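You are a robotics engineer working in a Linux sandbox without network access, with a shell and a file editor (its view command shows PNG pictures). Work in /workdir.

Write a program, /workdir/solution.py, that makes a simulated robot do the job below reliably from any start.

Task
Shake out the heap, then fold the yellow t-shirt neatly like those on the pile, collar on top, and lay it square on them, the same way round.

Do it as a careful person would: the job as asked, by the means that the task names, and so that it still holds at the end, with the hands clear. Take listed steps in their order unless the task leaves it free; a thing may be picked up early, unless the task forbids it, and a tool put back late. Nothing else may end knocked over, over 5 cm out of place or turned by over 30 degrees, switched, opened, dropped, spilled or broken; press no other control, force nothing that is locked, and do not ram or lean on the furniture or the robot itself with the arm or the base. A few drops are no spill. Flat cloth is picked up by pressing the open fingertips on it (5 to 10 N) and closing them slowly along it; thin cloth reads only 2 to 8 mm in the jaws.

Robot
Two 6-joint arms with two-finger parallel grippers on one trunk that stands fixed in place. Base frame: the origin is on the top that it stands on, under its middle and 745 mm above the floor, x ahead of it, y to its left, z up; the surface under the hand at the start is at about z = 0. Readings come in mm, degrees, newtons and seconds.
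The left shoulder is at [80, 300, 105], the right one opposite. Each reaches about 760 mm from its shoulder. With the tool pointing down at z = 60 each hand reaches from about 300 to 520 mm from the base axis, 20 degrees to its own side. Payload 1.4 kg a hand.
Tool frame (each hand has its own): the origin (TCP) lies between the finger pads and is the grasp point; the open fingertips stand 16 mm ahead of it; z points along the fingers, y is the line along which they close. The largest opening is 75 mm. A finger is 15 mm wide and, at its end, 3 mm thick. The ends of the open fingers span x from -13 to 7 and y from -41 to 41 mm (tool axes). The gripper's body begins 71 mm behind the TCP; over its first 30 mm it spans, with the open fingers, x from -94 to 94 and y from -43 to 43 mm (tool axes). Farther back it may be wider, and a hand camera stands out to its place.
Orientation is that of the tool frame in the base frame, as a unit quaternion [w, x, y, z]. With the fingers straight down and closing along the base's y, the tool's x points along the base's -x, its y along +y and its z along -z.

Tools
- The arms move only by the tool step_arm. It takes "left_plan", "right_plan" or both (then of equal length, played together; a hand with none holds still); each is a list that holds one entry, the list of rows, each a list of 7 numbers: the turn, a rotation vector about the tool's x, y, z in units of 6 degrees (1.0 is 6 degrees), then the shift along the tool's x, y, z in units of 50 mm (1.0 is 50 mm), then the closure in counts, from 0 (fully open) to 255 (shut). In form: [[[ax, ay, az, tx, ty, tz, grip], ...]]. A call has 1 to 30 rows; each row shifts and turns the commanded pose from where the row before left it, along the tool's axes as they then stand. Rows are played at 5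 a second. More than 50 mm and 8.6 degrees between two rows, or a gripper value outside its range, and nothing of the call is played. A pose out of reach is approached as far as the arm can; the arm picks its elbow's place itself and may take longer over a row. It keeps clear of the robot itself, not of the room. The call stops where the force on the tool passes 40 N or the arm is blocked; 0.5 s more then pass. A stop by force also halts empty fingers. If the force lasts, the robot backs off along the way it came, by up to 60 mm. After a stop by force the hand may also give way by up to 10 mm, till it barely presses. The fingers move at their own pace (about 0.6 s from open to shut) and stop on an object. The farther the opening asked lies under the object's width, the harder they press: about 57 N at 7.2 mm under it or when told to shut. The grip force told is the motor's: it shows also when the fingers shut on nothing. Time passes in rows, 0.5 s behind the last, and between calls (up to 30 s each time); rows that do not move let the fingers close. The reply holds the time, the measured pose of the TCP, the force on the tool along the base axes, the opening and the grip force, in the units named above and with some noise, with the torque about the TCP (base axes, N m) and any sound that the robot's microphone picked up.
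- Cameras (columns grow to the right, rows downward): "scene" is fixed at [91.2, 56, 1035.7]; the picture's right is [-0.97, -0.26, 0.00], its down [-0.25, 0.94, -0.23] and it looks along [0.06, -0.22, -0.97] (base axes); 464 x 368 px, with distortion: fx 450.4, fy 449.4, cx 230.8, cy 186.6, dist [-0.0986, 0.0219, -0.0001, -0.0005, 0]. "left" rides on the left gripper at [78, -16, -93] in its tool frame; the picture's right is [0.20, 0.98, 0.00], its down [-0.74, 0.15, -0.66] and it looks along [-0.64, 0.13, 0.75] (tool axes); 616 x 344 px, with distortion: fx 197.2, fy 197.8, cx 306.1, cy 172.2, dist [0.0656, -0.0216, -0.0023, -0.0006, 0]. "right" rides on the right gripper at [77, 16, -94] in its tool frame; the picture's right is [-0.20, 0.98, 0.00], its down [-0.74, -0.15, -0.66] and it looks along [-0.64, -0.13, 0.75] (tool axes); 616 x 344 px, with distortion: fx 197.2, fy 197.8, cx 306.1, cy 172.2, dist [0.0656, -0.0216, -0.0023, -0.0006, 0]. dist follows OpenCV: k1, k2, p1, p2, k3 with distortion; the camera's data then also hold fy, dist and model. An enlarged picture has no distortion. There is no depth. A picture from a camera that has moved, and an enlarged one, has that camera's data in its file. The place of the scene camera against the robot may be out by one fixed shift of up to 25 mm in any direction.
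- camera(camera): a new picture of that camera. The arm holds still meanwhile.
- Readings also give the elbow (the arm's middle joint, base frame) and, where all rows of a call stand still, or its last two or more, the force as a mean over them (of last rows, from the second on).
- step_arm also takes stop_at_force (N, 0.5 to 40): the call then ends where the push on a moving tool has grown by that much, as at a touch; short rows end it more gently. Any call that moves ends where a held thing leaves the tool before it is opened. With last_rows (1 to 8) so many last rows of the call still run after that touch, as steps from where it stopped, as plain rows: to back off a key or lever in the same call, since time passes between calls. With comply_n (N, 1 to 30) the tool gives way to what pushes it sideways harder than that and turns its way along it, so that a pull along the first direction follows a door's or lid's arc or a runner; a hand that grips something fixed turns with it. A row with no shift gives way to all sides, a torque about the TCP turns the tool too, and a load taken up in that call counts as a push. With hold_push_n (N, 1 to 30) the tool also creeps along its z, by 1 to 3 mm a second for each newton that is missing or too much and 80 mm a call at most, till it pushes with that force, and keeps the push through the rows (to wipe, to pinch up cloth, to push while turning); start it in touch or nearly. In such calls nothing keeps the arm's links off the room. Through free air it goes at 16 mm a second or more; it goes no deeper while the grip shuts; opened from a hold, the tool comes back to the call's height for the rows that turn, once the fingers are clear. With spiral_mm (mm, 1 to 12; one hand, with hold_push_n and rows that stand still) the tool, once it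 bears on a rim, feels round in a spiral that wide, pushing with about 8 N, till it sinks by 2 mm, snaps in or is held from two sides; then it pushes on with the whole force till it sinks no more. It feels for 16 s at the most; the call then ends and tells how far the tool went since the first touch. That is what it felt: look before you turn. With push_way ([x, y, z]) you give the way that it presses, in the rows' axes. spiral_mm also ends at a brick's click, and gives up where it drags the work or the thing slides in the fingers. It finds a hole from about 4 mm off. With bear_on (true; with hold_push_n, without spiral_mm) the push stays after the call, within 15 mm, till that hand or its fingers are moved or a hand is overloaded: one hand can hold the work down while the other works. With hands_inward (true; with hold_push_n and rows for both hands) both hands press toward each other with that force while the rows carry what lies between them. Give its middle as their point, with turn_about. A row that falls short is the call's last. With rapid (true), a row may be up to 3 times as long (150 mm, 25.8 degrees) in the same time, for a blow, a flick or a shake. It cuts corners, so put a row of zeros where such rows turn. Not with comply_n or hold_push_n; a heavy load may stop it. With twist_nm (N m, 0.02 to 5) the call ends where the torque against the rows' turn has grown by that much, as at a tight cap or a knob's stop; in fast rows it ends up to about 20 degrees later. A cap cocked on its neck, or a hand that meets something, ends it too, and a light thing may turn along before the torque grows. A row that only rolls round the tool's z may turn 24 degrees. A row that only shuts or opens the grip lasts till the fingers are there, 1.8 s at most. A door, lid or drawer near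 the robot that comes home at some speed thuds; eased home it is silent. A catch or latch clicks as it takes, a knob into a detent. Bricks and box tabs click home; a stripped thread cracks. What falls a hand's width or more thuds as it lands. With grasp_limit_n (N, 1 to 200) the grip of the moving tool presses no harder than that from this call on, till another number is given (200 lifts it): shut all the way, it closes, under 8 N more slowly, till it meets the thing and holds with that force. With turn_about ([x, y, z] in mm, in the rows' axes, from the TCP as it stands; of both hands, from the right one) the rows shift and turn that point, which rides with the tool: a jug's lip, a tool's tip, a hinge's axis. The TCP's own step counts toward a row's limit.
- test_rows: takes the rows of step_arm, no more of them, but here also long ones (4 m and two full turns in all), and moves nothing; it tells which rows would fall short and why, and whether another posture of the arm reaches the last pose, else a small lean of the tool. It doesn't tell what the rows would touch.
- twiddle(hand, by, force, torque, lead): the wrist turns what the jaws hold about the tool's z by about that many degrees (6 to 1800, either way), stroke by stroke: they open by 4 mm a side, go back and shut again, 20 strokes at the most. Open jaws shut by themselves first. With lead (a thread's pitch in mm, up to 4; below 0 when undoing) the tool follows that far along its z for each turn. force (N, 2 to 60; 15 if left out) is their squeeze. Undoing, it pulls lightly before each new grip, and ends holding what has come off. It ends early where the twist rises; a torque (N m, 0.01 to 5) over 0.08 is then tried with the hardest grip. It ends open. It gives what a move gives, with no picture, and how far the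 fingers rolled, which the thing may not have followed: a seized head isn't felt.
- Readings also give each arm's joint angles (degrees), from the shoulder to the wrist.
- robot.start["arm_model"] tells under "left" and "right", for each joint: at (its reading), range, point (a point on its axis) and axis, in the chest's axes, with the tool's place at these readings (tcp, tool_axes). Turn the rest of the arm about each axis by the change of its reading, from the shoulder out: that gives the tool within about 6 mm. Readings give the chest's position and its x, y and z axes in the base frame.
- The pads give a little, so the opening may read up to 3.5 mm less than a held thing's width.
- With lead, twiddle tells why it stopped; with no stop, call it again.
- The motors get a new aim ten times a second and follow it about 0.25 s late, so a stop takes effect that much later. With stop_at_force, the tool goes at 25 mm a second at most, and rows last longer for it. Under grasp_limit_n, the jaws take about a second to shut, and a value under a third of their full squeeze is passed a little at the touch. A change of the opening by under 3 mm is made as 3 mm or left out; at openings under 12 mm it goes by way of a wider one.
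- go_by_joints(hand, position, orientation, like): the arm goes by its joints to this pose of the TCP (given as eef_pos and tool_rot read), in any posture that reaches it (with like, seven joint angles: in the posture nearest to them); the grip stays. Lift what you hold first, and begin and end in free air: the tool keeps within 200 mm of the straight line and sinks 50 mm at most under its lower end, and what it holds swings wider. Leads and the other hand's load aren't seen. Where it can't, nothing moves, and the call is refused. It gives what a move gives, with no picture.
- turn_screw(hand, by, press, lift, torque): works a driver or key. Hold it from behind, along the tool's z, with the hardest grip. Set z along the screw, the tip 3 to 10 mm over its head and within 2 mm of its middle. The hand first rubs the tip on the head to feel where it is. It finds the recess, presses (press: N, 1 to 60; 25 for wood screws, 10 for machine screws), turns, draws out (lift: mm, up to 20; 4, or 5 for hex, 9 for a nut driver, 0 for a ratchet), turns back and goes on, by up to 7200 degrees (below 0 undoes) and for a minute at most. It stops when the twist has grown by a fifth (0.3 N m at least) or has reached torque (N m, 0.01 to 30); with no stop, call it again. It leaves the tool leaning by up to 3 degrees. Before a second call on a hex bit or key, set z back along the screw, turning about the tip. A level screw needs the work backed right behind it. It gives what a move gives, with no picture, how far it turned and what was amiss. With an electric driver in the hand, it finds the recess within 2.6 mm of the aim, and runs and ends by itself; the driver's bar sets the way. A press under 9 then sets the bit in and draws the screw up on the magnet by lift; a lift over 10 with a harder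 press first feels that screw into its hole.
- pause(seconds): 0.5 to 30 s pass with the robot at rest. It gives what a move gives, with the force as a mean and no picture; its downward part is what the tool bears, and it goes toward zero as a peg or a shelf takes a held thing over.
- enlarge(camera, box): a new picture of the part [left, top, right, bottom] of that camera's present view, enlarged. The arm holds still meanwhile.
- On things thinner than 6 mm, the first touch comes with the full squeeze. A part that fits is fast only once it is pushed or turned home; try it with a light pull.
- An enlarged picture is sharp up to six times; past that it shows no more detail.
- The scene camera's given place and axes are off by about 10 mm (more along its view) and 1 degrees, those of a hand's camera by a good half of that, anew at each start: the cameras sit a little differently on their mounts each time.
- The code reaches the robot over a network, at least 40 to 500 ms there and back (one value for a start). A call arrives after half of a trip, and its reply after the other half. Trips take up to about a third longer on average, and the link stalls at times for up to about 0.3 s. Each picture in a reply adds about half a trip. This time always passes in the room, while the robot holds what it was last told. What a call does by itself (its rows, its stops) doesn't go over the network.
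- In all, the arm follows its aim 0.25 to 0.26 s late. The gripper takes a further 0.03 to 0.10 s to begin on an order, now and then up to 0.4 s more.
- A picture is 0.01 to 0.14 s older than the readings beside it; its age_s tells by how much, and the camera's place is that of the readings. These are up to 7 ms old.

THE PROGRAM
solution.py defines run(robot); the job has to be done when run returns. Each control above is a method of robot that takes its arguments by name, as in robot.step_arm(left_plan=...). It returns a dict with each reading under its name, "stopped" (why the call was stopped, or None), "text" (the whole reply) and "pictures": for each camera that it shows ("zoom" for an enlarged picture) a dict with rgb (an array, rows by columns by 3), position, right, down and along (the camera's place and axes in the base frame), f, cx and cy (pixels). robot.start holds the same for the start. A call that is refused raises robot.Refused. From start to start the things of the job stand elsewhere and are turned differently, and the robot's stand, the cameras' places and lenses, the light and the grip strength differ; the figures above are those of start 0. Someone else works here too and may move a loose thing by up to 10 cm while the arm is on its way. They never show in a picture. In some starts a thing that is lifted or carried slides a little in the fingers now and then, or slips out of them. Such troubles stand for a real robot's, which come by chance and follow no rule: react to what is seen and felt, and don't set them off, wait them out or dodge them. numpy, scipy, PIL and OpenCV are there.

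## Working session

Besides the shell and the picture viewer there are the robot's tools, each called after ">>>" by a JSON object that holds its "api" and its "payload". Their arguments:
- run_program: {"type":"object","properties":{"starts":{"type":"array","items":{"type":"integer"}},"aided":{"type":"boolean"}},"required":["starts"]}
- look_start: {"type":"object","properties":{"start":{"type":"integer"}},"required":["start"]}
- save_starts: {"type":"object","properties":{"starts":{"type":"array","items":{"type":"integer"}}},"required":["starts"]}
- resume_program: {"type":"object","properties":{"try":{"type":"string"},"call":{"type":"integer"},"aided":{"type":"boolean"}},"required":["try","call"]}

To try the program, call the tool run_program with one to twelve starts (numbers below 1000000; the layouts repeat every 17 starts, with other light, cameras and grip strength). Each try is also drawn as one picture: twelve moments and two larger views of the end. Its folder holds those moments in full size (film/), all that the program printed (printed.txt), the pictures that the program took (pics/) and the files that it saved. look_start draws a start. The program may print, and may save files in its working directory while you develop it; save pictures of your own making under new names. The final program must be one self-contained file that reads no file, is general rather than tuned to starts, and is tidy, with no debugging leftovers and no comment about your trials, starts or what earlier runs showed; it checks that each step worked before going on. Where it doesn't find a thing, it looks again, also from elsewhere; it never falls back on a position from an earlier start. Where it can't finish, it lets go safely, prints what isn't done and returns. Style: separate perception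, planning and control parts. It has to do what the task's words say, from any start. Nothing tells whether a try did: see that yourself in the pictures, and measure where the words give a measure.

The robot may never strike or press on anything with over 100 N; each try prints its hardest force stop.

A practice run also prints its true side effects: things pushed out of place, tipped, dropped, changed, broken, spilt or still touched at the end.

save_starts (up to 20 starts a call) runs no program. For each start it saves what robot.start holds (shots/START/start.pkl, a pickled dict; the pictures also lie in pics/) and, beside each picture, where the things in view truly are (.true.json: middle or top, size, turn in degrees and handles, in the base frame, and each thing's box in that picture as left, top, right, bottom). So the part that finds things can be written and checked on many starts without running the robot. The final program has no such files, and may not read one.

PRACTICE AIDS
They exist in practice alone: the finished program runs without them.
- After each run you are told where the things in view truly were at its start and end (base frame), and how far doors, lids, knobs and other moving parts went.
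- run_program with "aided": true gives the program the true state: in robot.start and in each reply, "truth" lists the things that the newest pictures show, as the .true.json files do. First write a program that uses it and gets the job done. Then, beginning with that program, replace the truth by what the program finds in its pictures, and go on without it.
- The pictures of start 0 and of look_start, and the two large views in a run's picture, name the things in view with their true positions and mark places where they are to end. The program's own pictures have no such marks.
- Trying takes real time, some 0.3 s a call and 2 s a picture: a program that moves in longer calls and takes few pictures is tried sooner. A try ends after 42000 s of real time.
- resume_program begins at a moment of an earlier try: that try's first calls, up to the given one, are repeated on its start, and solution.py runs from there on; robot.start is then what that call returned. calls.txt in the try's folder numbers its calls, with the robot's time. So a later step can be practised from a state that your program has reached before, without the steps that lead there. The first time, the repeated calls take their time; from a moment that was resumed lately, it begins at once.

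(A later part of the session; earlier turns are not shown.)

```bash
cd /workdir/src; sed -n 1,400p i_plans.py
```

```text
from c_reach import *
from g_shirt import *
# =============================================================================
# Planning: grips, and the courses along which the cloth is carried
# =============================================================================
# A move is (grip, course); a course lists the fingertips' x, y and z and how far the cloth has been turned.

CORNER_INSET, OVERHANG, STROKE_ROOM, RELEASE_LEAN, TAUT, HEADWAY = 21.0, 15.0, 25.0, 45.0, 23.0, 35.0
# Ways to hold the folded shirt, best first: the hands' span, and how far the hand may turn on the side that was folded first
# and on the other. A hand that pinches aslant shifts the two halves against each other.
HOLDS = ((124, 9, 9), (124, 9, 18), (131, 9, 9), (120, 9, 9), (120, 9, 18), (131, 9, 18), (124, 9, 27), (124, 18, 18), (135, 18, 18),
         (135, 27, 27), (150, 45, 45))
# Row by row as the fingers shut, the shares that are left of a grip's opening, sweep and roll.
CLOSING = np.array([(1, 1, 1), (0.85, 0.6, 0.4), (0.62, 0.35, 0.2), (0.4, 0.15, 0.05), (0.18, 0.03, 0), (0, 0.01, 0), (0, 0, 0)])
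ARC = np.array([(0.08, 0.3), (0.3, 0.62), (0.5, 0.7), (0.7, 0.6), (0.92, 0.22), (1.0, 0.0)])


class Bite(NamedTuple):
    """How far in an edge is gripped, how far the hand dips for it, and the least that its layers read in the jaws."""
    depth: float
    dip: float
    gap: float


HEM, FLANK, PACKET = Bite(26, 1.5, 1.7), Bite(22, 2.0, 1.3), Bite(37, 8.5, 4.5)
DOUBLE_HEM, DOUBLE_FLANK = Bite(34, 6.0, 2.9), Bite(30, 4.5, 2.9)


class Grip:
    """A pinch whose fingertips come down on both sides of `point` and meet there."""
    sweep, dip, roll, skid, gap = 0.0, 0.0, 0.0, 0.0, EMPTY_GAP

    def __init__(self, point, outward, opening=42.0, slack=(-45, 45), z=0.0):
        self.point, self.outward, self.opening, self.slack, self.z = np.asarray(point, float), unit(outward), opening, slack, z

    def spins(self, hand):
        heading = bearing(self.point - foot(hand))
        return [heading + wrap(bearing(self.outward) + quarter - heading) for quarter in (90, -90)]

    def sense(self, spin):
        return np.sign(direction(spin + 90) @ self.outward)

    def choices(self, cell, hand, spin):
        sense = self.sense(spin)
        return cell.choices(hand, at_height(self.point, self.z), spin, self.slack, [-sense * (self.dip + self.roll)],
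                            stroke=(sense * self.sweep, sense * self.roll))

    def widening(self, closed):
        """How much farther the fingers must open to pass the edge when the pinch ends in this pose."""
        return obliquity(closed[3] - bearing(self.outward) - 90) if self.sweep else 1.0

    def width(self, closed):
        return min(self.opening * self.widening(closed), OPEN)

    def closing(self, closed, more_dip=0.0):
        """The poses from where the open fingers come down to where they are shut."""
        sense, sweep = self.sense(closed[3]), self.sweep * self.widening(closed)
        cants = (self.dip + more_dip + self.roll * (1 - CLOSING[:, 2:])) / self.widening(closed)
        poses = stroked(np.tile(closed, (len(CLOSING), 1)), sense * sweep * CLOSING[:, 1:2], sense * (self.dip + self.roll - cants))
        poses[:, :2] -= self.skid * (closed[4:] @ direction(closed[3])) * direction(closed[3])
        return poses + sweep * np.radians(cants[0]) * CLOSING[:, :1] * UP


class Scoop(Grip):
    """A grip that takes all layers at an edge: one finger holds them down, the other sweeps in along the table.

    The hand dips towards the sweeping finger, and rolls farther that way as friction bends the wrist back.
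    """
    roll, run_up = 6.0, 11.0

    def __init__(self, edge, outward, bite, slack=(-36, 36)):
        super().__init__(edge - bite.depth * unit(outward), outward, bite.depth + self.run_up, slack)
        self.sweep, self.dip, self.gap = self.opening / 2, bite.dip, bite.gap


class SlantScoop(Scoop):
    """A scoop that meets its edge aslant, and so must allow for the mm that the fingertips skid for each degree of tilt."""
    run_up, skid = 17.0, 0.25


def by_hand(grips):
    return dict(zip(SIDE, sorted(grips, key=lambda grip: -grip.point[1])))


def tip_grips(cloth, skirt, askew):
    """Pairs of grips at the tips of the outline, the likeliest to be the cuffs first.

    On a heap those are the outermost sharp tips, other than the collar, which juts out most boldly. A shirt that was held
    `askew`, by a cuff and the opposite corner of the hem, lies with its other cuff farthest ahead.
    """
    tips = cloth.tips(45)
    if len(tips) < 2:
        raise Setback("the shirt shows no tips to hold it by")
    sharp = np.array([point for point, _, _ in tips[:max(sum(share < 0.345 for _, _, share in tips), 2)]])
    doubt = 40 * (np.linalg.norm(sharp - (cloth.tips(70) or tips)[0][0], axis=1) < 70)
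    wanted = sharp[[(sharp[:, 1] - doubt).argmax(), (sharp[:, 1] + doubt).argmin()]]
    if skirt:
        wanted = skirt.place(CUFF * [[1, 1], [1, -1]])
    elif askew:
        far = max((point for point, _, _ in tips), key=lambda point: point[0])
        wanted = [far, max(wanted, key=lambda point: np.linalg.norm(point - far))]
    pairs = [pair for pair in itertools.combinations(tips, 2) if np.linalg.norm(pair[0][0] - pair[1][0]) > 120]
    pairs.sort(key=lambda pair: cdist(wanted, [pair[0][0], pair[1][0]]).min(1).sum())
    return [by_hand(Grip(point - 11 * outward, outward) for point, outward, _ in pair) for pair in pairs[:5]]


def corner_grip(cloth, frame, side, slack):
    """A grip at a corner of the hem; `slack` is how far the hand may turn towards and away from the flank."""
    corner, down, aside = frame.place([0, side * HALF_WIDTH]), frame.way([-1, 0]), frame.way([0, side])
    near = [tip for tip, _, _ in cloth.tips(25) if np.linalg.norm(tip - corner) < 28]
    corner = near[0] if near else cloth.edge(corner, unit(down + aside))
    flank = cloth.edge(corner - 22 * down, aside, 3.0)
    return Scoop(cloth.edge(flank - 12 * aside, down, 3.0), down, HEM, side * np.array(slack))


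def hem_grips(cloth, frame, slack):
    return dict(zip(SIDE, (corner_grip(cloth, frame, side, slack) for side in ((1, -1) if abs(frame.heading) < 120 else (-1, 1)))))


def flank_grips(cloth, frame, side):
    """Grips at both ends of a flank: at the hem and under the sleeve."""
    outward = frame.way([0, side])
    edge = cloth.edge(frame.place([225, side * HALF_WIDTH]), outward, 4.0, 30.0)
    return corner_grip(cloth, frame, side, (45, -45)), Scoop(edge, outward, HEM, (-45, 45))


def fold_line_grips(cloth, frame, side, inset):
    """Grips at the hem and at the shoulder, on the line along which that side is folded."""
    up = frame.way([1, 0])
    hem = cloth.edge(frame.place([0, side * (HEM_FOLD - 7)]), -up, 3.0)
    shoulder = cloth.edge(frame.place([407, side * (SIDE_FOLD - 4)]), up, 3.0)
    return Scoop(hem, -up, HEM._replace(depth=21)), Grip(shoulder - inset * up, frame.way([-0.35, side]))


def fold_edge_grips(cloth, frame, side, slack):
    """Grips at both ends of a side's fold; the hands may turn by `slack`."""
    outward, hem = frame.way([0, side]), frame.local(cloth.edge(frame.place([0, side * (HEM_FOLD - 20)]), frame.way([-1, 0])))[0]
    edges = [cloth.edge(frame.place([u, side * fold_line(u)]), outward, 5.0, 30.0) for u in (hem + 13, 380)]
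    return by_hand(Scoop(edge, outward, DOUBLE_FLANK, (-slack, slack)) for edge in edges)


def crosswise(frame):
    return abs(frame.heading) > 45


def fold_over(grip, target, z):
    """The move that carries a grip over the line halfway to its target."""
    share, rise = ARC.T[:, :, None]
    way = target - grip.point
    return grip, np.hstack([grip.point + share * way, rise * np.linalg.norm(way) / 2 + grip.z + share * (z - grip.z), 0 * share])


def side_fold(cloth, frame, side, first):
    """The moves that fold in what lies beyond one side's fold line, at the sleeve and nearest to the hem.

    A bunched sleeve is carried farther, since it lengthens on the way. The upper flap lies loose, so it is drawn tighter.
    """
    (u, v), outward, moves = (frame.local(cloth.outline) * [1, side]).T, frame.way([0, side]), []
    beyond = v - fold_line(u)
    aims = ((-7, 0), (-4, 15)) if crosswise(frame) else ((0, 0), (6, -1) if side == first else (2, -10))
    for upper in (True, False):
        zone = u > CROSS_FOLD + 15 if upper else u < CROSS_FOLD - 45
        overhang = beyond[zone].max(initial=0)
        if overhang > OVERHANG + 13 * (not upper):
            tip = u[zone & (beyond > overhang - min(40, 0.4 * overhang))]
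            at = min((tip.min() + tip.max()) / 2, np.inf if upper else tip.min() + 22)
            edge = cloth.edge(frame.place([at, side * (fold_line(at) + overhang)]), outward)
            grip = Scoop(edge, outward, FLANK._replace(depth=np.clip(0.35 * overhang, FLANK.depth, 27)))
            held, (wider, ahead) = frame.local(grip.point), aims[upper]
            bunched = upper * np.interp(overhang, [60, 90, 150], [0, 10, 0])
            line = min(fold_line(at) + wider - bunched, side * held[1] - 14)
            moves.append(fold_over(grip, frame.place([held[0] + ahead, 2 * side * line - held[1]]), 13.0))
    return moves


def flanks(cloth, frame, u):
    """The v of both edges of a shirt whose sides are folded in."""
    edges = frame.local([cloth.edge(frame.place([u, side * fold_line(u)]), frame.way([0, side])) for side in (1, -1)])
    return np.clip(abs(edges[:, 1]), fold_line(u) - 10, fold_line(u) + 14) * [1, -1]


def end_grip(frame, edge, bite, slack):
    """A grip on one side of the folded shirt's lower end; the hand may turn by `slack` to make room for the other."""
    return Scoop(edge, frame.way([-1, 0]), bite, np.sign(frame.local(edge)[1]) * np.array([27, -slack]))


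def flank_grip(cloth, frame, side):
    """A grip near the hem that sweeps in aslant over the folded flank; on the robot's side the hand leans, and needs more depth."""
    outward = frame.way([0, side])
    u, inset, depth = (19, 11, 36) if outward[0] < -0.7 else (22, 0, DOUBLE_FLANK.depth)
    edge = cloth.edge(frame.place([u, side * HEM_FOLD]), outward, 4.0, 30.0) - inset * outward
    return SlantScoop(edge, frame.way([-1, side]), DOUBLE_FLANK._replace(depth=depth), side * np.array([9, -18]))


def cross_folds(cloth, frame, first):
    """Pairs of moves that lay the hem over to the shoulders and draw it taut, the best for the shirt's heading first.

    They aim towards the side that was folded `first`, since the hem springs towards the other one, whose flap lies loose.
    """
    edges = flanks(cloth, frame, 35.0)
    places = edges - [CORNER_INSET, -CORNER_INSET]
    at_hem = [end_grip(frame, cloth.edge(frame.place([0, v]), frame.way([-1, 0])), DOUBLE_HEM, 63) for v in places]
    options = [(at_hem, 425.0, 6.0), ([flank_grip(cloth, frame, side) for side in (1, -1)], 412.0, 13.0)]
    options[1] = options[1][:2] + (V.get('aside', 13.0),)  # DEV
    for grips, hem, aside in options[::-1 if crosswise(frame) else 1]:
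        held = frame.local([grip.point for grip in grips])
        yield [fold_over(grip, frame.place([hem - u, v - edges.mean() + 4 * side + first * aside]), 17.0)
               for grip, (u, v), side in zip(grips, held, (1, -1))]


def swing(frame, first):
    """How far the folded shirt swings round, and drifts aside, while it is laid on the pile, since its two flaps are unlike."""
    return first * np.array((6.0, -7.0) if crosswise(frame) else (-3.5, 0.0))


def stacking(cloth, frame, first, pile, hold):
    """The moves that lift the folded shirt by its fold and lay it on the pile, its other face up."""
    span, *slacks = hold
    middle = flanks(cloth, frame, CROSS_FOLD + 25).mean()
    places = first * (span / 2 * np.array([1, -1]) + (-3 if crosswise(frame) else 3))
    fold = frame.local([cloth.edge(frame.place([CROSS_FOLD, middle + v]), frame.way([-1, 0])) for v in places])[:, 0].mean()
    held = fold + PACKET.depth
    drop, end = LENGTH - held, held + (CROSS_FOLD - fold) / 2 - 7
    skew, drift = swing(frame, first)
    aim = Frame(pile.place([end, -drift]), pile.heading - skew)
    turn = wrap(aim.heading + 180 - frame.heading)
    lift = [(*frame.place([held + ahead, middle]), z, 0) for ahead, z in ((8, 35), (55, 125), (80, PILE_TOP + drop + HEADWAY))]
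    lay = [(*aim.place([ahead, 0]), PILE_TOP + z, turn)
           for ahead, z in ((drop + 30, drop + HEADWAY), (drop + 26, drop - 38), (0.63 * drop, 0.52 * drop), (50, 50), (0, 18))]
    course = np.vstack([lift, np.linspace(lift[-1], lay[0], 5)[1:-1], lay])
    spreads = np.r_[1.0, np.full(len(course) - 1, 1 + TAUT / span)]
    aside = np.pad(spreads * direction(frame.heading + course[:, 3] + 90), ((0, 2), (0, 0))).T
    return [(end_grip(frame, frame.place([fold, middle + v]), PACKET, slack), course + v * aside) for v, slack in zip(places, slacks)]


def sequence(*stages):
    return {hand: [stage[hand] for stage in stages] for hand in stages[0]}


def pinches(cell, now, grips):
    """For each way round of the hands, the poses in which they can make their grips, as (cost, poses), cheapest first."""
    ways = [[(hand, grip.choices(cell, hand, spin)) for spin in grip.spins(hand)] for hand, grip in grips.items()]
    return [cell.matches(dict(choices), now) for choices in itertools.product(*ways)]


def approach(cell, now, poses, height=135.0):
    """Legs that bring the hands to a little above these poses."""
    for rise in (60, 40):
        up = cell.rows({**now, **poses}, {hand: [p + rise * UP] for hand, p in poses.items()}, (), 80, 20)
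        legs = up and cell.route(now, {hand: up[hand][-1] for hand in poses}, height)
        if legs:
            return legs
    raise NoWay(f"no clear path for the {' and '.join(poses)} hand")


def along_course(hand, closed, end, course):
    """Poses along a course, changing evenly from the one at the pinch to the one at its end."""
    travel = np.cumsum(np.linalg.norm(np.diff(np.vstack([closed[:3], course[:, :3]]), axis=0), axis=1))
    total, poses = course[-1, 3], []
    for (*point, turn), share in zip(course[:-1], travel / travel[-1]):
        heading = bearing(point[:2] - foot(hand))
        spin = (1 - share) * (closed[3] + turn) + share * (end[3] + turn - total)
        lean = (1 - share) * turned(closed[4:], turn) + share * turned(end[4:], turn - total)
        poses.append([*point, np.clip(spin, heading - 104, heading + 104), *lean])
    return np.vstack([on_tips(poses), end])


def leaving(held, way, opening, climb):
    """The poses of a hand that has opened towards one side, has stroked on that way, climbing, and has risen."""
    closing = tool_axes(held)[:, 1]
    ahead = np.r_[np.sign(closing[:2] @ way) * closing[:2], np.zeros(4)]
    return held + opening * (np.c_[[0.5, 0.96, 1.08]] * ahead + abs(closing[2]) / 2 * UP) + np.c_[[1 + climb / 2, 1.5 + climb, 46]] * UP


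def releasing(cell, now, ways, gently):
    """How far each hand opens, the paths on which they do, and the paths of the stroke and the rise, if there is room for them."""
    choices = itertools.product((38 if gently else 48, 34, 20, 8), repeat=len(ways))
    for choice in sorted(choices, key=lambda choice: -sum(choice) - min(choice)):
        openings = dict(zip(ways, choice))
        keys = {hand: leaving(now[hand], way, openings[hand], 10.0 * gently) for hand, way in ways.items()}
        opened = {hand: np.linspace(now[hand], poses[0], 4) for hand, poses in keys.items()}
        paths = cell.worst_strain(now, opened) < 1.3 and cell.rows(
            {**now, **{hand: poses[0] for hand, poses in keys.items()}}, {hand: poses[1:] for hand, poses in keys.items()}, (), 22.0, 20.0)
        if paths:
            return openings, opened, {hand: kept_up(path, max(openings[hand], 30)) for hand, path in paths.items()}
    return openings, opened, None


def kept_up(path, opening):
    """The path, raised where leaning would bring one of the open fingertips lower than they start."""
    lowest = tips_of(path)[:, 2] - opening / 2 * abs(tool_axes(path)[:, 2, 1])
    return path + np.maximum(lowest[0] - lowest, 0)[:, None] * UP


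def corrected(path, grip, course, held):
    """A path that ends where the cloth belongs which is really held, rather than the grip's point."""
    miss, way = np.clip(held - grip.point, -11, 11), unit(course[0, :2] - grip.point)
    shift = np.linspace(miss, turned(miss - 2 * (miss @ way) * way, course[-1, 3]), len(path))
    return path + np.pad(shift, ((0, 0), (0, 4)))


def landings(cell, hand, grip, closed, course):
    """The choices of poses in which to let go at the end of a course: the mirror image of the pinch is best."""
    *tip, turn = course[-1]
    back = unit(grip.point - course[0, :2])
    sense, skew = grip.sense(closed[3]), round(2 * wrap(closed[3] - bearing(back) - 90, 180))
    lean = closed[4:] + (RELEASE_LEAN - closed[4:] @ back) * back
    return cell.choices(hand, np.array(tip), closed[3] + turn - skew, (min(skew, 0) - 27, max(skew, 0) + 27),
                        sense * np.array([48, 34, 18, 0, -18, -36]), turned(lean, turn), (-sense * STROKE_ROOM, 0.0))


def end_crossed(courses):
    x, y = courses["right"][-1, :2] - courses["left"][-1, :2]
    return y > abs(x)


def carries(cell, now, moves, pace):
    """Ways to make one move, or two at once, best first, as (grips, poses at the pinch, paths, courses) by hand."""
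    options = []
    for hands in itertools.permutations(SIDE, len(moves)):
        grips, courses = (dict(zip(hands, part)) for part in zip(*moves))
        if len(hands) > 1 and end_crossed(courses):
            continue
        for found in pinches(cell, now, grips):
            for cost, closed in found[:21:20]:
                choices = {hand: landings(cell, hand, grips[hand], closed[hand], courses[hand]) for hand in hands}
                options += [(cost + more, grips, courses, closed, end) for more, end in cell.matches(choices, now)[:1]]
    for cost, grips, courses, closed, end in sorted(options, key=lambda option: option[0])[:4]:
        keys = {hand: along_course(hand, closed[hand], end[hand], courses[hand]) for hand in grips}
        paths = cell.rows({**now, **closed}, keys, [-1], pace, 15)
        cell.last_cost = cost  # DEV
        if paths:
            yield grips, closed, paths, courses


# =============================================================================
# Planning: holding the shirt up and laying it out
# =============================================================================

HANG_TOPS = ((565.0, 455.0), (600.0, 428.0))
LAY_SHIFTS = ((0, 0), (15, 0), (15, 15), (30, 15), (50, 25), (80, 35))


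class Lay(NamedTuple):
    """How cloth that hangs `length` from the hands is laid out; y and slant count towards the pile's side."""
    length: float
    x: float
    y: float
    stroke: float
    slant: float = 0.0
    shakes: int = 0
    sweep: float = 50.0
    pace: float = 55.0
    widest: float = 0.0


BY_CUFFS = Lay(280, 220, 20, stroke=120, shakes=2, pace=70, widest=490)
BY_HEM = Lay(400, 175, 0, stroke=170, slant=5.0)
BY_FLANK = Lay(330, 200, 10, stroke=170)
BY_FOLD_LINE = Lay(222, 243, -12, stroke=150, slant=-3.0, sweep=180)
BY_FOLD = Lay(200, 248, -10, stroke=170, slant=-3.0, sweep=190)


def holding(hand, xy, z, spin, under_shelf):
    """A pose for holding cloth: the higher and farther out it is, the more the tool leans."""
    heading, radius = bearing(xy - foot(hand)), np.linalg.norm(xy - foot(hand))
    lean = np.interp(z, [0, 140, 330, 460], [np.interp(radius, [160, 280, 520, 650], [-12, 16, 16, 45]), 45, 85, 100])
    if under_shelf:
        heading = np.interp(z, [200, 400], [heading, SIDE[hand] * np.interp(xy[1] * SIDE[hand], [-50, 120], [-15, 20])])
    roll = np.interp(z, [100, 350], [100, 70 if under_shelf else 103])
    return on_tips([*xy, z, heading + np.clip(spin - heading, -roll, roll), *(lean * direction(heading))])


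class Hang:
    """Both hands holding the cloth, their fingertips `span` apart; `top` is the x and z to which they raise it."""

    def __init__(self, cell, span, spins, top):
        self.cell, self.span, self.spins, self.top = cell, span, spins, top

    def pair(self, middle, z, turn=0.0):
        return {hand: holding(hand, middle + side * self.span / 2 * direction(90 + turn), z, self.spins[hand] + turn,
                              side != self.cell.open_side) for hand, side in SIDE.items()}

    def aside(self, widest=0.0):
        """The y of the hands' middle that keeps them from under the shelf."""
        return self.cell.open_side * max(widest / 2 - 118, self.span / 2 - 110)

    def aloft(self, x, z, widest=0.0):
        return self.pair([x, self.aside(widest)], z)

    def laying(self, now, lay):
        """Paths that shake the cloth, lower its edge to the table, and lay it out by drawing the hands back."""
        side, (far, high) = self.cell.open_side, self.top
        shakes = [self.aloft(far + 10, z) for z in (high - 85, high + 5) * lay.shakes]
        for shaking, (more, inward) in itertools.product((shakes, []) if shakes else ([],), LAY_SHIFTS):
            x, stages = lay.x + more, []
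            for ahead, z in ((620, np.clip(lay.length + 35, 400, high)), (620, lay.length + 14), (620 - lay.sweep, lay.length - 18),
                             (min(x + 200, 770 - lay.sweep - 0.85 * lay.length), 158), (x + 55, 42), (x, 4)):
                y = lay.y - inward + (ahead - x) * np.tan(np.radians(lay.slant))
                y = max(y, side * self.aside()) if z > 295 else y
```

```bash
cd /workdir/src; cat h_moves.py
```

```text
from f_station import *
# =============================================================================
# Control: handling the cloth and the pile
# =============================================================================

PILE_PRESS, TABLE_PRESS, STUCK, SKIM = 25.0, 7.0, 14.0, 2.5


def stiffness(hand, point):
    """How many newtons the fingertips press for each mm that they are aimed below the table."""
    return np.interp(np.linalg.norm(point[:2] - foot(hand)), [170, 260, 350, 450, 560], [4.5, 2.8, 2.4, 1.8, 1.0])


class Handler:
    """Pinches cloth, and hangs, lays and carries it; slides the pile."""

    def __init__(self, station):
        self.station, self.arms, self.cell = station, station.arms, station.cell
        self.alarmed = False

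    def press(self, poses, force, opening=None):
        """Sets the fingertips down at these poses, pressing with about that force."""
        arms, stiff = self.arms, {hand: stiffness(hand, p) for hand, p in poses.items()}
        paths = {hand: np.vstack([arms.now[hand], (arms.now[hand] + p) / 2, p + np.c_[[14, 5, 2 - force / stiff[hand]]] * UP])
                 for hand, p in poses.items()}
        for _ in range(4):
            with contextlib.suppress(Bumped):
                arms.play(paths, opening)
            amiss = {hand: force - arms.force(hand)[2] for hand in poses}
            paths = {hand: arms.now[hand] - np.c_[[0, min(0.8 * lack / stiff[hand], 6)]] * UP
                     for hand, lack in amiss.items() if not -5 < lack < 3.5}
            if not paths:
                return

    def hover(self, poses, opening, height=135.0):
        """Brings the hands over these poses."""
        self.arms.follow(approach(self.cell, self.arms.now, poses, height), opening)

    def lag(self, hand, grip):
        """How far the fingertips trail their aim in the direction of the grip's sweep, as a shift that would make up for it."""
        aim = self.arms.now[hand]
        inward = -grip.sense(aim[3]) * direction(aim[3] + 90)
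        return (tips_of(aim) - tips_of(self.arms.measured(hand)))[:2] @ inward, np.r_[inward, np.zeros(4)]

    def shut(self, grips, paths, opening):
        """Shuts the fingers along the paths; where the sweeping one sticks to the table, it is eased until it slides."""
        arms, scoops = self.arms, [hand for hand in paths if grips[hand].sweep]
        paths = {hand: path - path[0] + arms.now[hand] for hand, path in paths.items()}
        before = {hand: self.lag(hand, grips[hand])[0] for hand in scoops}
        arms.play({hand: path[:3] for hand, path in paths.items()}, {hand: opening[hand] * CLOSING[1:3, 0] for hand in paths})
        for _ in range(3):
            easing = {}
            for hand in scoops:
                lag, inward = self.lag(hand, grips[hand])
                short = lag - before[hand] - (arms.now[hand] - paths[hand][2]) @ inward
                self.station.robot.note('mid', hand, round(before[hand], 1), round(lag, 1), 'short', round(short, 1), arms.force(hand), arms.gap(hand))  # DEV
                if short > STUCK:
                    rise = 0.35 * max(arms.force(hand)[2], 6) / stiffness(hand, arms.now[hand])
                    easing[hand] = arms.now[hand] + np.c_[[0, 0.7, 1]] * rise * UP + np.c_[[0, 0, 0.4]] * short * inward
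            if not easing:
                break
            arms.play(easing)
        fade = np.linspace(1, [0, 0, 0.5, 0, 0, 0], len(CLOSING) - 2)
        arms.play({hand: path[2:] + fade * (arms.now[hand] - path[2]) for hand, path in paths.items()},
                  {hand: opening[hand] * CLOSING[3:, 0] for hand in paths})

    def pinch(self, grips, closed):
        """Closes the fingers along the table; a hand that gets too few layers tries once more, farther in."""
        arms, hands = self.arms, list(grips)
        paths = {hand: grip.closing(closed[hand]) for hand, grip in grips.items()}
        opening = {hand: grip.width(closed[hand]) for hand, grip in grips.items()}
        middle = np.mean([grip.point for grip in grips.values()], 0)
        for force in (11.0, 13.0):
            landing = {hand: paths[hand][0] for hand in hands}
            if force > 11:
                arms.grip({hand: max(arms.gap(hand), 12.0) for hand in hands})
                self.station.rise(hands, 25.0)
                self.hover(landing, opening, 0.0)
            self.press(landing, force)
            with contextlib.suppress(Bumped):
                self.shut(grips, {hand: paths[hand] for hand in hands}, opening)
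            for hand in hands:
                grip, lag = grips[hand], self.lag(hand, grips[hand])[0]
                self.station.robot.note('pinched', hand, type(grip).__name__, round(grip.opening), 'lag', round(lag, 1), 'gap', arms.gap(hand), tips_of(arms.measured(hand)) - np.r_[grip.point, 0])  # DEV
                inward = 4 * unit(middle - grip.point) - 5 * grip.outward
                more_dip = np.clip((12 - lag) / 4, -2.5, 2.5) * (grip.dip > 0)
                paths[hand] = grip.closing(closed[hand] + np.r_[inward, np.zeros(4)], more_dip)
                opening[hand] += 12.0
            hands = [hand for hand in hands if not arms.holds(hand) or arms.gap(hand) < grips[hand].gap]
            if not hands:
                return
        if any(not arms.holds(hand) or arms.gap(hand) < 0.6 * grips[hand].gap for hand in hands):
            with contextlib.suppress(Slipped):
                self.station.rise(grips, 14.0)
            self.let_go({hand: grip.outward for hand, grip in grips.items()}, gently=True)
            raise Missed("the fingers did not catch the cloth")

    def take(self, ways, cloth):
        """Makes the pinch of the first of these ways that the hands can get to, and gives that way."""
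        for way in ways:
            grips, closed = way[:2]
            try:
                self.hover({hand: grip.closing(closed[hand])[0] for hand, grip in grips.items()},
                           {hand: grip.width(closed[hand]) for hand, grip in grips.items()})
            except NoWay:
                continue
            self.alarmed = not self.alarmed and cloth.has_left(self.station.scene())
            if self.alarmed:
                raise Missed("the shirt has been moved")
            self.station.robot.note('take', closed, {h: p[-1] for h, p in way[2].items()})  # DEV
            self.pinch(grips, closed)
            self.station.robot.probe('pinched', closed)  # DEV
            return way
        raise NoWay("the hands cannot get to the cloth")

    def let_go(self, ways, gently=False):
        """Opens the fingers so that only the one on the given side moves, strokes the cloth down that way, and lifts them.

        Done `gently`, the stroke is shorter and climbs, so that it does not push what lies underneath.
        """
        arms = self.arms
        slipped = [arms.gap(hand) for hand in ways]  # DEV
        self.station.robot.probe('held', ways, True)  # DEV
        openings, opened, paths = releasing(self.cell, arms.now, ways, gently)
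        widths = {hand: max(opening, 30) + arms.gap(hand) for hand, opening in openings.items()}
        with contextlib.suppress(Bumped):
            arms.play(opened, {hand: width * np.array([0.45, 0.77, 1.0]) for hand, width in widths.items()})
            self.station.robot.note('opened', list(openings.values()), slipped)  # DEV
            self.station.robot.probe('opened', ways)  # DEV
            if paths:
                return arms.play(paths)
        arms.grip(widths)
        self.station.rise(ways)

    def put_down(self):
        """Lowers what the hands may still hold, and lets go of it."""
        arms = self.arms
        hands = list(filter(arms.holds, SIDE))
        if not hands:
            return
        if max(arms.now[hand][2] for hand in hands) > 150:
            with contextlib.suppress(NoWay):
                self.station.park([hand for hand in SIDE if hand not in hands])
            with contextlib.suppress(NoWay, Slipped):
                arms.play(draping(self.cell, arms.now, hands))
        with contextlib.suppress(Slipped):
            self.station.rise(hands, min(PILE_TOP + 50 - min(arms.now[hand][2] for hand in hands), -1.0))
        arms.grip({hand: 40.0 for hand in hands})
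        self.station.rise(hands)

    def carry(self, options, cloth, pace=45.0, gently=False):
        """Makes the first set of simultaneous moves that can be made; if the cloth slips, it is taken back to where it lay."""
        grips, _, paths, courses = self.take((way for moves in options for way in carries(self.cell, self.arms.now, moves, pace)), cloth)
        better = {hand: corrected(path, grips[hand], courses[hand], tips_of(self.arms.measured(hand))[:2]) for hand, path in paths.items()}
        for share in (1.0, 0.5):
            blend = {hand: path + share * (better[hand] - path) for hand, path in paths.items()}
            if self.cell.worst_strain(self.arms.now, blend) < 1.2:
                self.station.robot.note('corrected', share, {h: (better[h] - p)[-1, :2] for h, p in paths.items()})  # DEV
                paths = blend
                break
        try:
            if self.station.robot.stage == '5' and V.get('peek'):  # DEV
                z = next(iter(paths.values()))[:, 2]; high = np.flatnonzero(z > z.max() - 14); at = 0  # DEV
                for k, cut in enumerate((high[0], high[-1], np.flatnonzero(z > 150)[-1])):  # DEV
                    if cut > at: self.arms.play({h: p[at:cut + 1] for h, p in paths.items()}); at = cut  # DEV
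                    self.station.robot.probe(f'way{k}', paths, True)  # DEV
                paths = {h: p[at:] for h, p in paths.items()}  # DEV
            self.arms.play(paths)
        except (Slipped, Bumped) as trouble:
            with contextlib.suppress(Slipped, Bumped):
                self.arms.play(self.arms.way_back)
            self.let_go({hand: grip.outward for hand, grip in grips.items()}, gently=True)
            raise Missed(trouble)
        self.let_go({hand: unit(course[-1, :2] - course[-2, :2]) for hand, course in courses.items()}, gently)

    def slack_span(self):
        """A little less than the distance between the hands' fingertips."""
        left, right = (tips_of(self.arms.measured(hand)) for hand in SIDE)
        return np.linalg.norm(left - right) - 12

    def stretch(self, hang, widest):
        """Draws the raised hands apart until the cloth is taut."""
        hang.span = widest
        with contextlib.suppress(NoWay):
            self.arms.move(sequence(hang.aloft(*hang.top)), pace=10, stop_at_force=7)
        hang.span = self.slack_span()

    def shake_out(self, pairs, cloth, lay):
        """Holds the cloth up by the first pair of grips that can be made, shakes it and lays it out."""
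        ways = (way for grips in pairs for way in lifts(self.cell, self.arms.now, grips, lay.widest))
        _, _, paths, hang = self.take(ways, cloth)
        try:
            try:
                self.arms.play(paths)
            except Bumped:
                self.station.robot.note('Bumped aloft', self.arms.now)  # DEV
                hang.span = self.slack_span()
            if lay.widest:
                self.stretch(hang, lay.widest)
            self.station.robot.note('span', hang.span)  # DEV
            self.arms.play(hang.laying(self.arms.now, lay))
        except Setback as trouble:
            self.put_down()
            raise Slipped(trouble)
        self.let_go({hand: direction(lay.stroke * side) for hand, side in SIDE.items()})

    def drag(self, hand, path):
        """Presses the open fingers on the pile and takes it along the path, making up for the arm's give; tells where it got to."""
        arms, path = self.arms, path + 8 * UP
        self.hover({hand: path[0]}, {hand: OPEN}, 190.0)
        with contextlib.suppress(Bumped):
            arms.play({hand: np.linspace(arms.now[hand], path[0], 4)})
            self.station.robot.note('over pile', tips_of(arms.measured(hand)), arms.force(hand))  # DEV
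            arms.play({hand: np.tile(path[0], (8, 1))}, hold_push_n=PILE_PRESS / 2)
            self.station.robot.note('on pile', tips_of(arms.measured(hand)), arms.force(hand))  # DEV
            arms.play({hand: np.vstack([np.tile(path[0], (7, 1)), path])}, hold_push_n=PILE_PRESS)
            for _ in range(2):
                lag = path[-1, :2] - arms.measured(hand)[:2]
                if np.linalg.norm(lag) > 10:
                    self.push_by(hand, lag)
            self.push_by(hand, arms.measured(hand)[:2] - arms.now[hand][:2])
        reached = tips_of(arms.measured(hand))[:2]
        self.station.rise([hand], 65.0)
        arms.settle(hand)
        return reached

    def push_by(self, hand, shift):
        shares = np.linspace(0, 1, 2 + int(np.linalg.norm(shift) / 15))[:, None]
        self.arms.play({hand: self.arms.now[hand] + shares * np.r_[shift, np.zeros(4)]}, hold_push_n=PILE_PRESS)

    def skim(self, hand, path):
        """Takes fingertips that press on the table along the path just above it: higher where they rub, else ever lower."""
        arms = self.arms
        touch = tips_of(arms.measured(hand))[2]
        level, lowest = min(touch, 2.0) + SKIM, min(touch, -2.0) + SKIM
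        rise = level + 1 - tips_of(arms.now[hand])[2]
        marks = [0, *range(6, len(path) - 2, 3), len(path) - 1]
        for first, last in zip(marks, marks[1:]):
            part = path[first:last + 1] - path[first] + arms.now[hand]
            arms.play({hand: part + np.minimum(np.arange(len(part)), 1)[:, None] * rise * UP})
            height, rub = tips_of(arms.measured(hand))[2], arms.force(hand)[2]
            self.station.robot.note('part', round(level, 1), tips_of(arms.measured(hand)), arms.force(hand))  # DEV
            if rub > TABLE_PRESS:
                level = np.clip(height + 1, level, touch + 2 * SKIM)
            elif rub < 2:
                level = max(min(level, height) - 0.7, lowest)
            rise = np.clip(0.8 * (level - height), -3, 3) + 0.15 * (rub - 2) * (rub > TABLE_PRESS)

    def push(self, options):
        """Makes the first of these pushes that a hand can get to, and takes it back before it rises; gives the frame reached."""
        arms = self.arms
        for hand, path, way, end in itertools.islice(options, 8):
            try:
                self.hover({hand: path[0] + 70 * UP}, {hand: SHUT}, 190.0)
            except NoWay:
                continue
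            self.press({hand: path[0]}, TABLE_PRESS)
            self.station.robot.note('down', tips_of(arms.measured(hand)), arms.force(hand))  # DEV
            with contextlib.suppress(Bumped):
                self.skim(hand, path)
            self.station.robot.note('pushed', tips_of(arms.measured(hand)), tips_of(path[-1]), arms.measured(hand)[3:], path[-1, 3:], arms.force(hand))  # DEV
            self.station.robot.probe('pushed', [hand])  # DEV
            arms.play({hand: arms.now[hand] + np.c_[[0, 15, 35, 45]] * np.r_[-way, 0.4, 0, 0, 0]})
            self.station.rise([hand], 100.0)
            arms.settle(hand)
            return end
        raise NoWay("no way to push the pile")
```

```bash
cd /workdir/runs/046_start246; ls | head -80; grep -n "" calls.txt | tail -60 | cut -c1-170 | head -40; cat ../../src/dev.py ../../src/resume.py
```

```text
calls.txt
film
film.png
keep.pkl
log.txt
map_057_pile.png
map_061_heap.png
map_080_cuff.png
map_123_cuff.png
map_142_hem.png
map_147_heap.png
map_167_cuff.png
map_202_cuff.png
map_220_hem.png
map_233_p2.png
map_243_side.png
map_255_p3.png
map_263_side.png
map_277_p4.png
map_284_half.png
map_286_pile.png
map_300_pile.png
map_317_p5.png
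map_325_top.png
map_346_back.png
map_363_back.png
maps.pkl
pics
printed.txt
probe_2_held_left.jpg
probe_2_held_right.jpg
probe_2_opened_left.jpg
probe_2_opened_right.jpg
probe_2_pinched_left.jpg
probe_2_pinched_right.jpg
probe_3_held_left.jpg
probe_3_held_right.jpg
probe_3_opened_left.jpg
probe_3_opened_right.jpg
probe_3_pinched_left.jpg
probe_3_pinched_right.jpg
probe_4_held_left.jpg
probe_4_held_right.jpg
probe_4_opened_left.jpg
probe_4_opened_right.jpg
probe_4_pinched_left.jpg
probe_4_pinched_right.jpg
probe_5_held_left.jpg
probe_5_held_right.jpg
probe_5_opened_left.jpg
probe_5_opened_right.jpg
probe_5_pinched_left.jpg
probe_5_pinched_right.jpg
probe_5_pushed_right.jpg
probe_6_above.jpg
probe_6_home.jpg
recs.pkl
solution.py
307:307 384.4 s step_arm
308:308 385.3 s step_arm
309:309 386.9 s step_arm
310:310 388.2 s step_arm
311:311 388.3 s camera
312:312 388.4 s camera
313:313 394.0 s step_arm
314:314 395.6 s step_arm
315:315 395.7 s camera
316:316 395.8 s camera
317:317 395.9 s camera
318:318 397.4 s step_arm
319:319 397.4 s camera
320:320 397.5 s camera
321:321 398.7 s step_arm
322:322 401.4 s step_arm
323:323 401.4 s camera
324:324 402.1 s enlarge
325:325 402.3 s enlarge
326:326 404.5 s step_arm
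327:327 404.6 s camera
328:328 406.4 s step_arm
329:329 407.6 s step_arm
330:330 407.6 s camera
331:331 408.2 s enlarge
332:332 408.3 s enlarge
333:333 410.9 s step_arm
334:334 412.3 s step_arm
335:335 413.0 s step_arm
336:336 414.8 s step_arm
337:337 416.0 s step_arm
338:338 417.2 s step_arm
339:339 418.3 s step_arm
340:340 419.7 s step_arm
341:341 419.8 s camera
342:342 421.0 s step_arm
343:343 422.6 s step_arm
344:344 423.3 s go_by_joints
345:345 425.6 s step_arm
346:346 425.7 s camera
import os,time,json,pickle,sys,traceback
import numpy as np
np.set_printoptions(precision=1,suppress=True,linewidth=220)
def start_no():
    import re
    return int(re.search(r'start(\d+)',os.getcwd()).group(1))
class Log:
    """wraps robot: logs every call to log.txt"""
    def __init__(s,robot):
        s._r=robot; s.start=robot.start; s.Refused=robot.Refused; s.t0=time.time(); s.n=0; s.f=open('log.txt','w'); s.truth=robot.start.get('truth'); s.recs=open('recs.pkl','wb')
    def note(s,*a):
        print('#',*a,file=s.f,flush=True)
    def keep(s,*a):
        with open('keep.pkl','ab') as f: pickle.dump((s.n,)+a,f)
    def show(s,name,rgb,marks=(),lines=()):
        import cv2
        name=name or s.name
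        im=np.ascontiguousarray(rgb[120:,420:1380][::-1,::-1,::-1]); cv2.imwrite(f'map_{s.n:03d}_{name}.png',im)
        with open('maps.pkl','ab') as f: pickle.dump((f'map_{s.n:03d}_{name}.png',marks,lines,s.truth),f)
    probing=False; name='x'; stage='0'
    def trace(s): s.note(traceback.format_exc())
    def job(s,J):
        import b_sight
        s.scene_probe=lambda name: s.show('p'+s.stage,b_sight.TableMap([J.station.scene()]).rgb); dry(J)
    def things(s): return things(s)
    def close_ups(s,J,name='above'):
        import cv2,j_job as j
        c=J.pile.place(j.FOLDED_MIDDLE); h=J.pile_hand
        try:
            v=J.station.view_from_above(h,c,125.); s.keep('view',name,vars(v))
            cv2.imwrite(f'probe_6_{name}.jpg',v.rgb[...,::-1]); name=='above' and J.station.stand_clear(h)
        except j.Setback: pass
    def probe(s,name,hands,scene=False):
        if not s.probing or s.stage=='1': return
        import cv2
        for h in hands:
            im=s.camera(camera=h)['pictures'][h]['rgb']; cv2.imwrite(f'probe_{s.stage}_{name}_{h}.jpg',im[...,::-1])
        if scene: s.scene_probe(name)
    def __getattr__(s,name):
        fn=getattr(s._r,name)
        def call(**kw):
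            r=fn(**kw); s.n+=1
            o=f"{s.n} {name} real={time.time()-s.t0:.0f} t={r.get('time_s')} "+' '.join(f'{k}={len(v[0]) if k.endswith("plan") else v}' for k,v in kw.items())
            for h in ('left','right'):
                if h+'_plan' in kw and h+'_eef_pos' in r:
                    o+=f" | {h[0]} {np.round(r[h+'_eef_pos'],1).tolist()} F={np.round(r[h+'_contact_force']).astype(int).tolist()} gap={r[h+'_finger_gap']}"
            if r.get('stopped'): o+=' STOP '+r['stopped'][:90]
            ex=[l for l in r['text'].split('\n') if not l.startswith(('left_','right_','left joints','right joints','hardest','stops so','chest','time_s','taken','stopped')) and 'times' not in l]
            if ex: o+=' TEXT '+'; '.join(ex)
            if r.get('truth') and r.get('pictures'):
                s.truth=r['truth']
                for t in r['truth']:
                    if 'yellow' in t['name']: o+=f" TRUE own={np.array(t['own_corners']).astype(int).tolist()} neck={np.array(t['neck']).astype(int).tolist()} open={t['lies_open']} top={t['top_z']}"
            print(o,file=s.f,flush=True)
            pickle.dump((s.n,name,kw,{k:v for k,v in r.items() if k!='pictures'}),s.recs); s.recs.flush()
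            return r
        return call
    def shirt(s):
        return [t for t in s.truth if 'yellow' in t['name']][0]
def guarded(fn):
    def run(robot):
        r=Log(robot)
        try: fn(r)
        except Exception: r.note(traceback.format_exc())
        print(' '*2500)
    return run
def stream(f):
    f=open(f,'rb'); o=[]
    while True:
        try:o.append(pickle.load(f))
        except EOFError: return o
def dry(J):
    """in a dry run, the looks give a made-up shirt near the expected place"""
    if 'tmp' not in os.getcwd(): return
    sys.path.insert(0,'/workdir/tmp'); import lm,j_job as j
    rng=np.random.default_rng(start_no()); g=lm.side_of(start_no())
    t=[t for t in J.station.robot.start['truth'] if 'pink' in t['name']] or [dict(centre=[55,583],yaw=-104)]; home=j.Frame(np.array(t[0]['centre'][:2]),t[0]['yaw']+90,j.FOLDED_MIDDLE)
    flips=[0]
    def jog(F,k=1): return j.Frame(F.place([200,0])+rng.normal(0,8*k,2),F.heading+rng.normal(0,2.5*k),[200,0])
    def locate(points,guess,*a):
        name=J.station.robot.name; J.shape=points; flips[0]+=name=='flank'
        J.station.park(); J.frame=jog(guess,.2 if a else 1); J.cloth=lm.synth(j.pattern() if name=='flank' else j.pattern(end=295) if points is j.SKIRT else points if np.ptp(points[:,0])<350 else j.pattern([k for k in (1,-1) if (points[:,1]*k).max()<120]),J.frame,name=='hem' and (g>0)^(flips[0]%2==1)); J.station.robot.note('located',name); J.fit=.95; return .95
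    def see_top(place):
        abs(place[1])<380 and J.station.stand_clear(J.pile_hand); (abs(place[1])>380 or start_no()%2) and J.station.view_from_above(J.pile_hand,place); return lm.synth(j.FOLDED,jog(J.pile,.3) if J.pile else home,True)
    J.station.robot.scene_probe=lambda n:0; j.match=lambda c,p,guess,*a:(jog(guess,.4),.9); j.find_skirt=lambda c,f:f
    J.locate=locate; J.see_top=see_top; j.Cloth.has_left=lambda *a:False; j.Calibration.add_survey=lambda *a:0
    import f_station; j.patch_in=f_station.patch_in=lambda v,*a:(2e4*(v.position[1]*g>0),home.place(j.FOLDED_MIDDLE))
def things(robot):
    return [(t['name'][7:10],*t['centre'][:2],t.get('yaw',t.get('top_z'))) for t in robot.truth or []]
import j_job
from j_job import *
from dev import *
def revive(robot,run,call,side):
    """a Job in the state of an earlier try"""
    robot.start=dict(robot.start); robot.start['pictures']=robot.camera(camera='scene')['pictures']
    J=Job(robot); robot.job(J); J.cell.open_side=side; J.pile_hand='left' if side>0 else 'right'
    st=[k for k in stream(f'/workdir/runs/{run}/keep.pkl') if k[1]=='state' and k[0]<=call][-1]
    J.station.calibration.adopt(st[3]); J.arms.set_offsets(J.station.calibration.offsets)
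    for h in SIDE: J.arms.settle(h)
    return J
def true(robot):
    robot.camera(camera='scene'); T={t['name'][:8]:t for t in robot.truth}
    y,p,b=T['yellow t'],T['folded p'],T['shirt bo']
    return f"pink {p['centre'][:2]} {p['yaw']} board-p {np.subtract(b['centre'],p['centre'])[:2]} yellow-p {np.subtract(y['centre'],p['centre'])[:2]} neck-p {np.subtract(y['neck'],p['centre'])[:2]} own-p {(np.array(y['own_corners'])-p['centre'])[:,:2].astype(int).tolist()} top {y['top_z']}"
```

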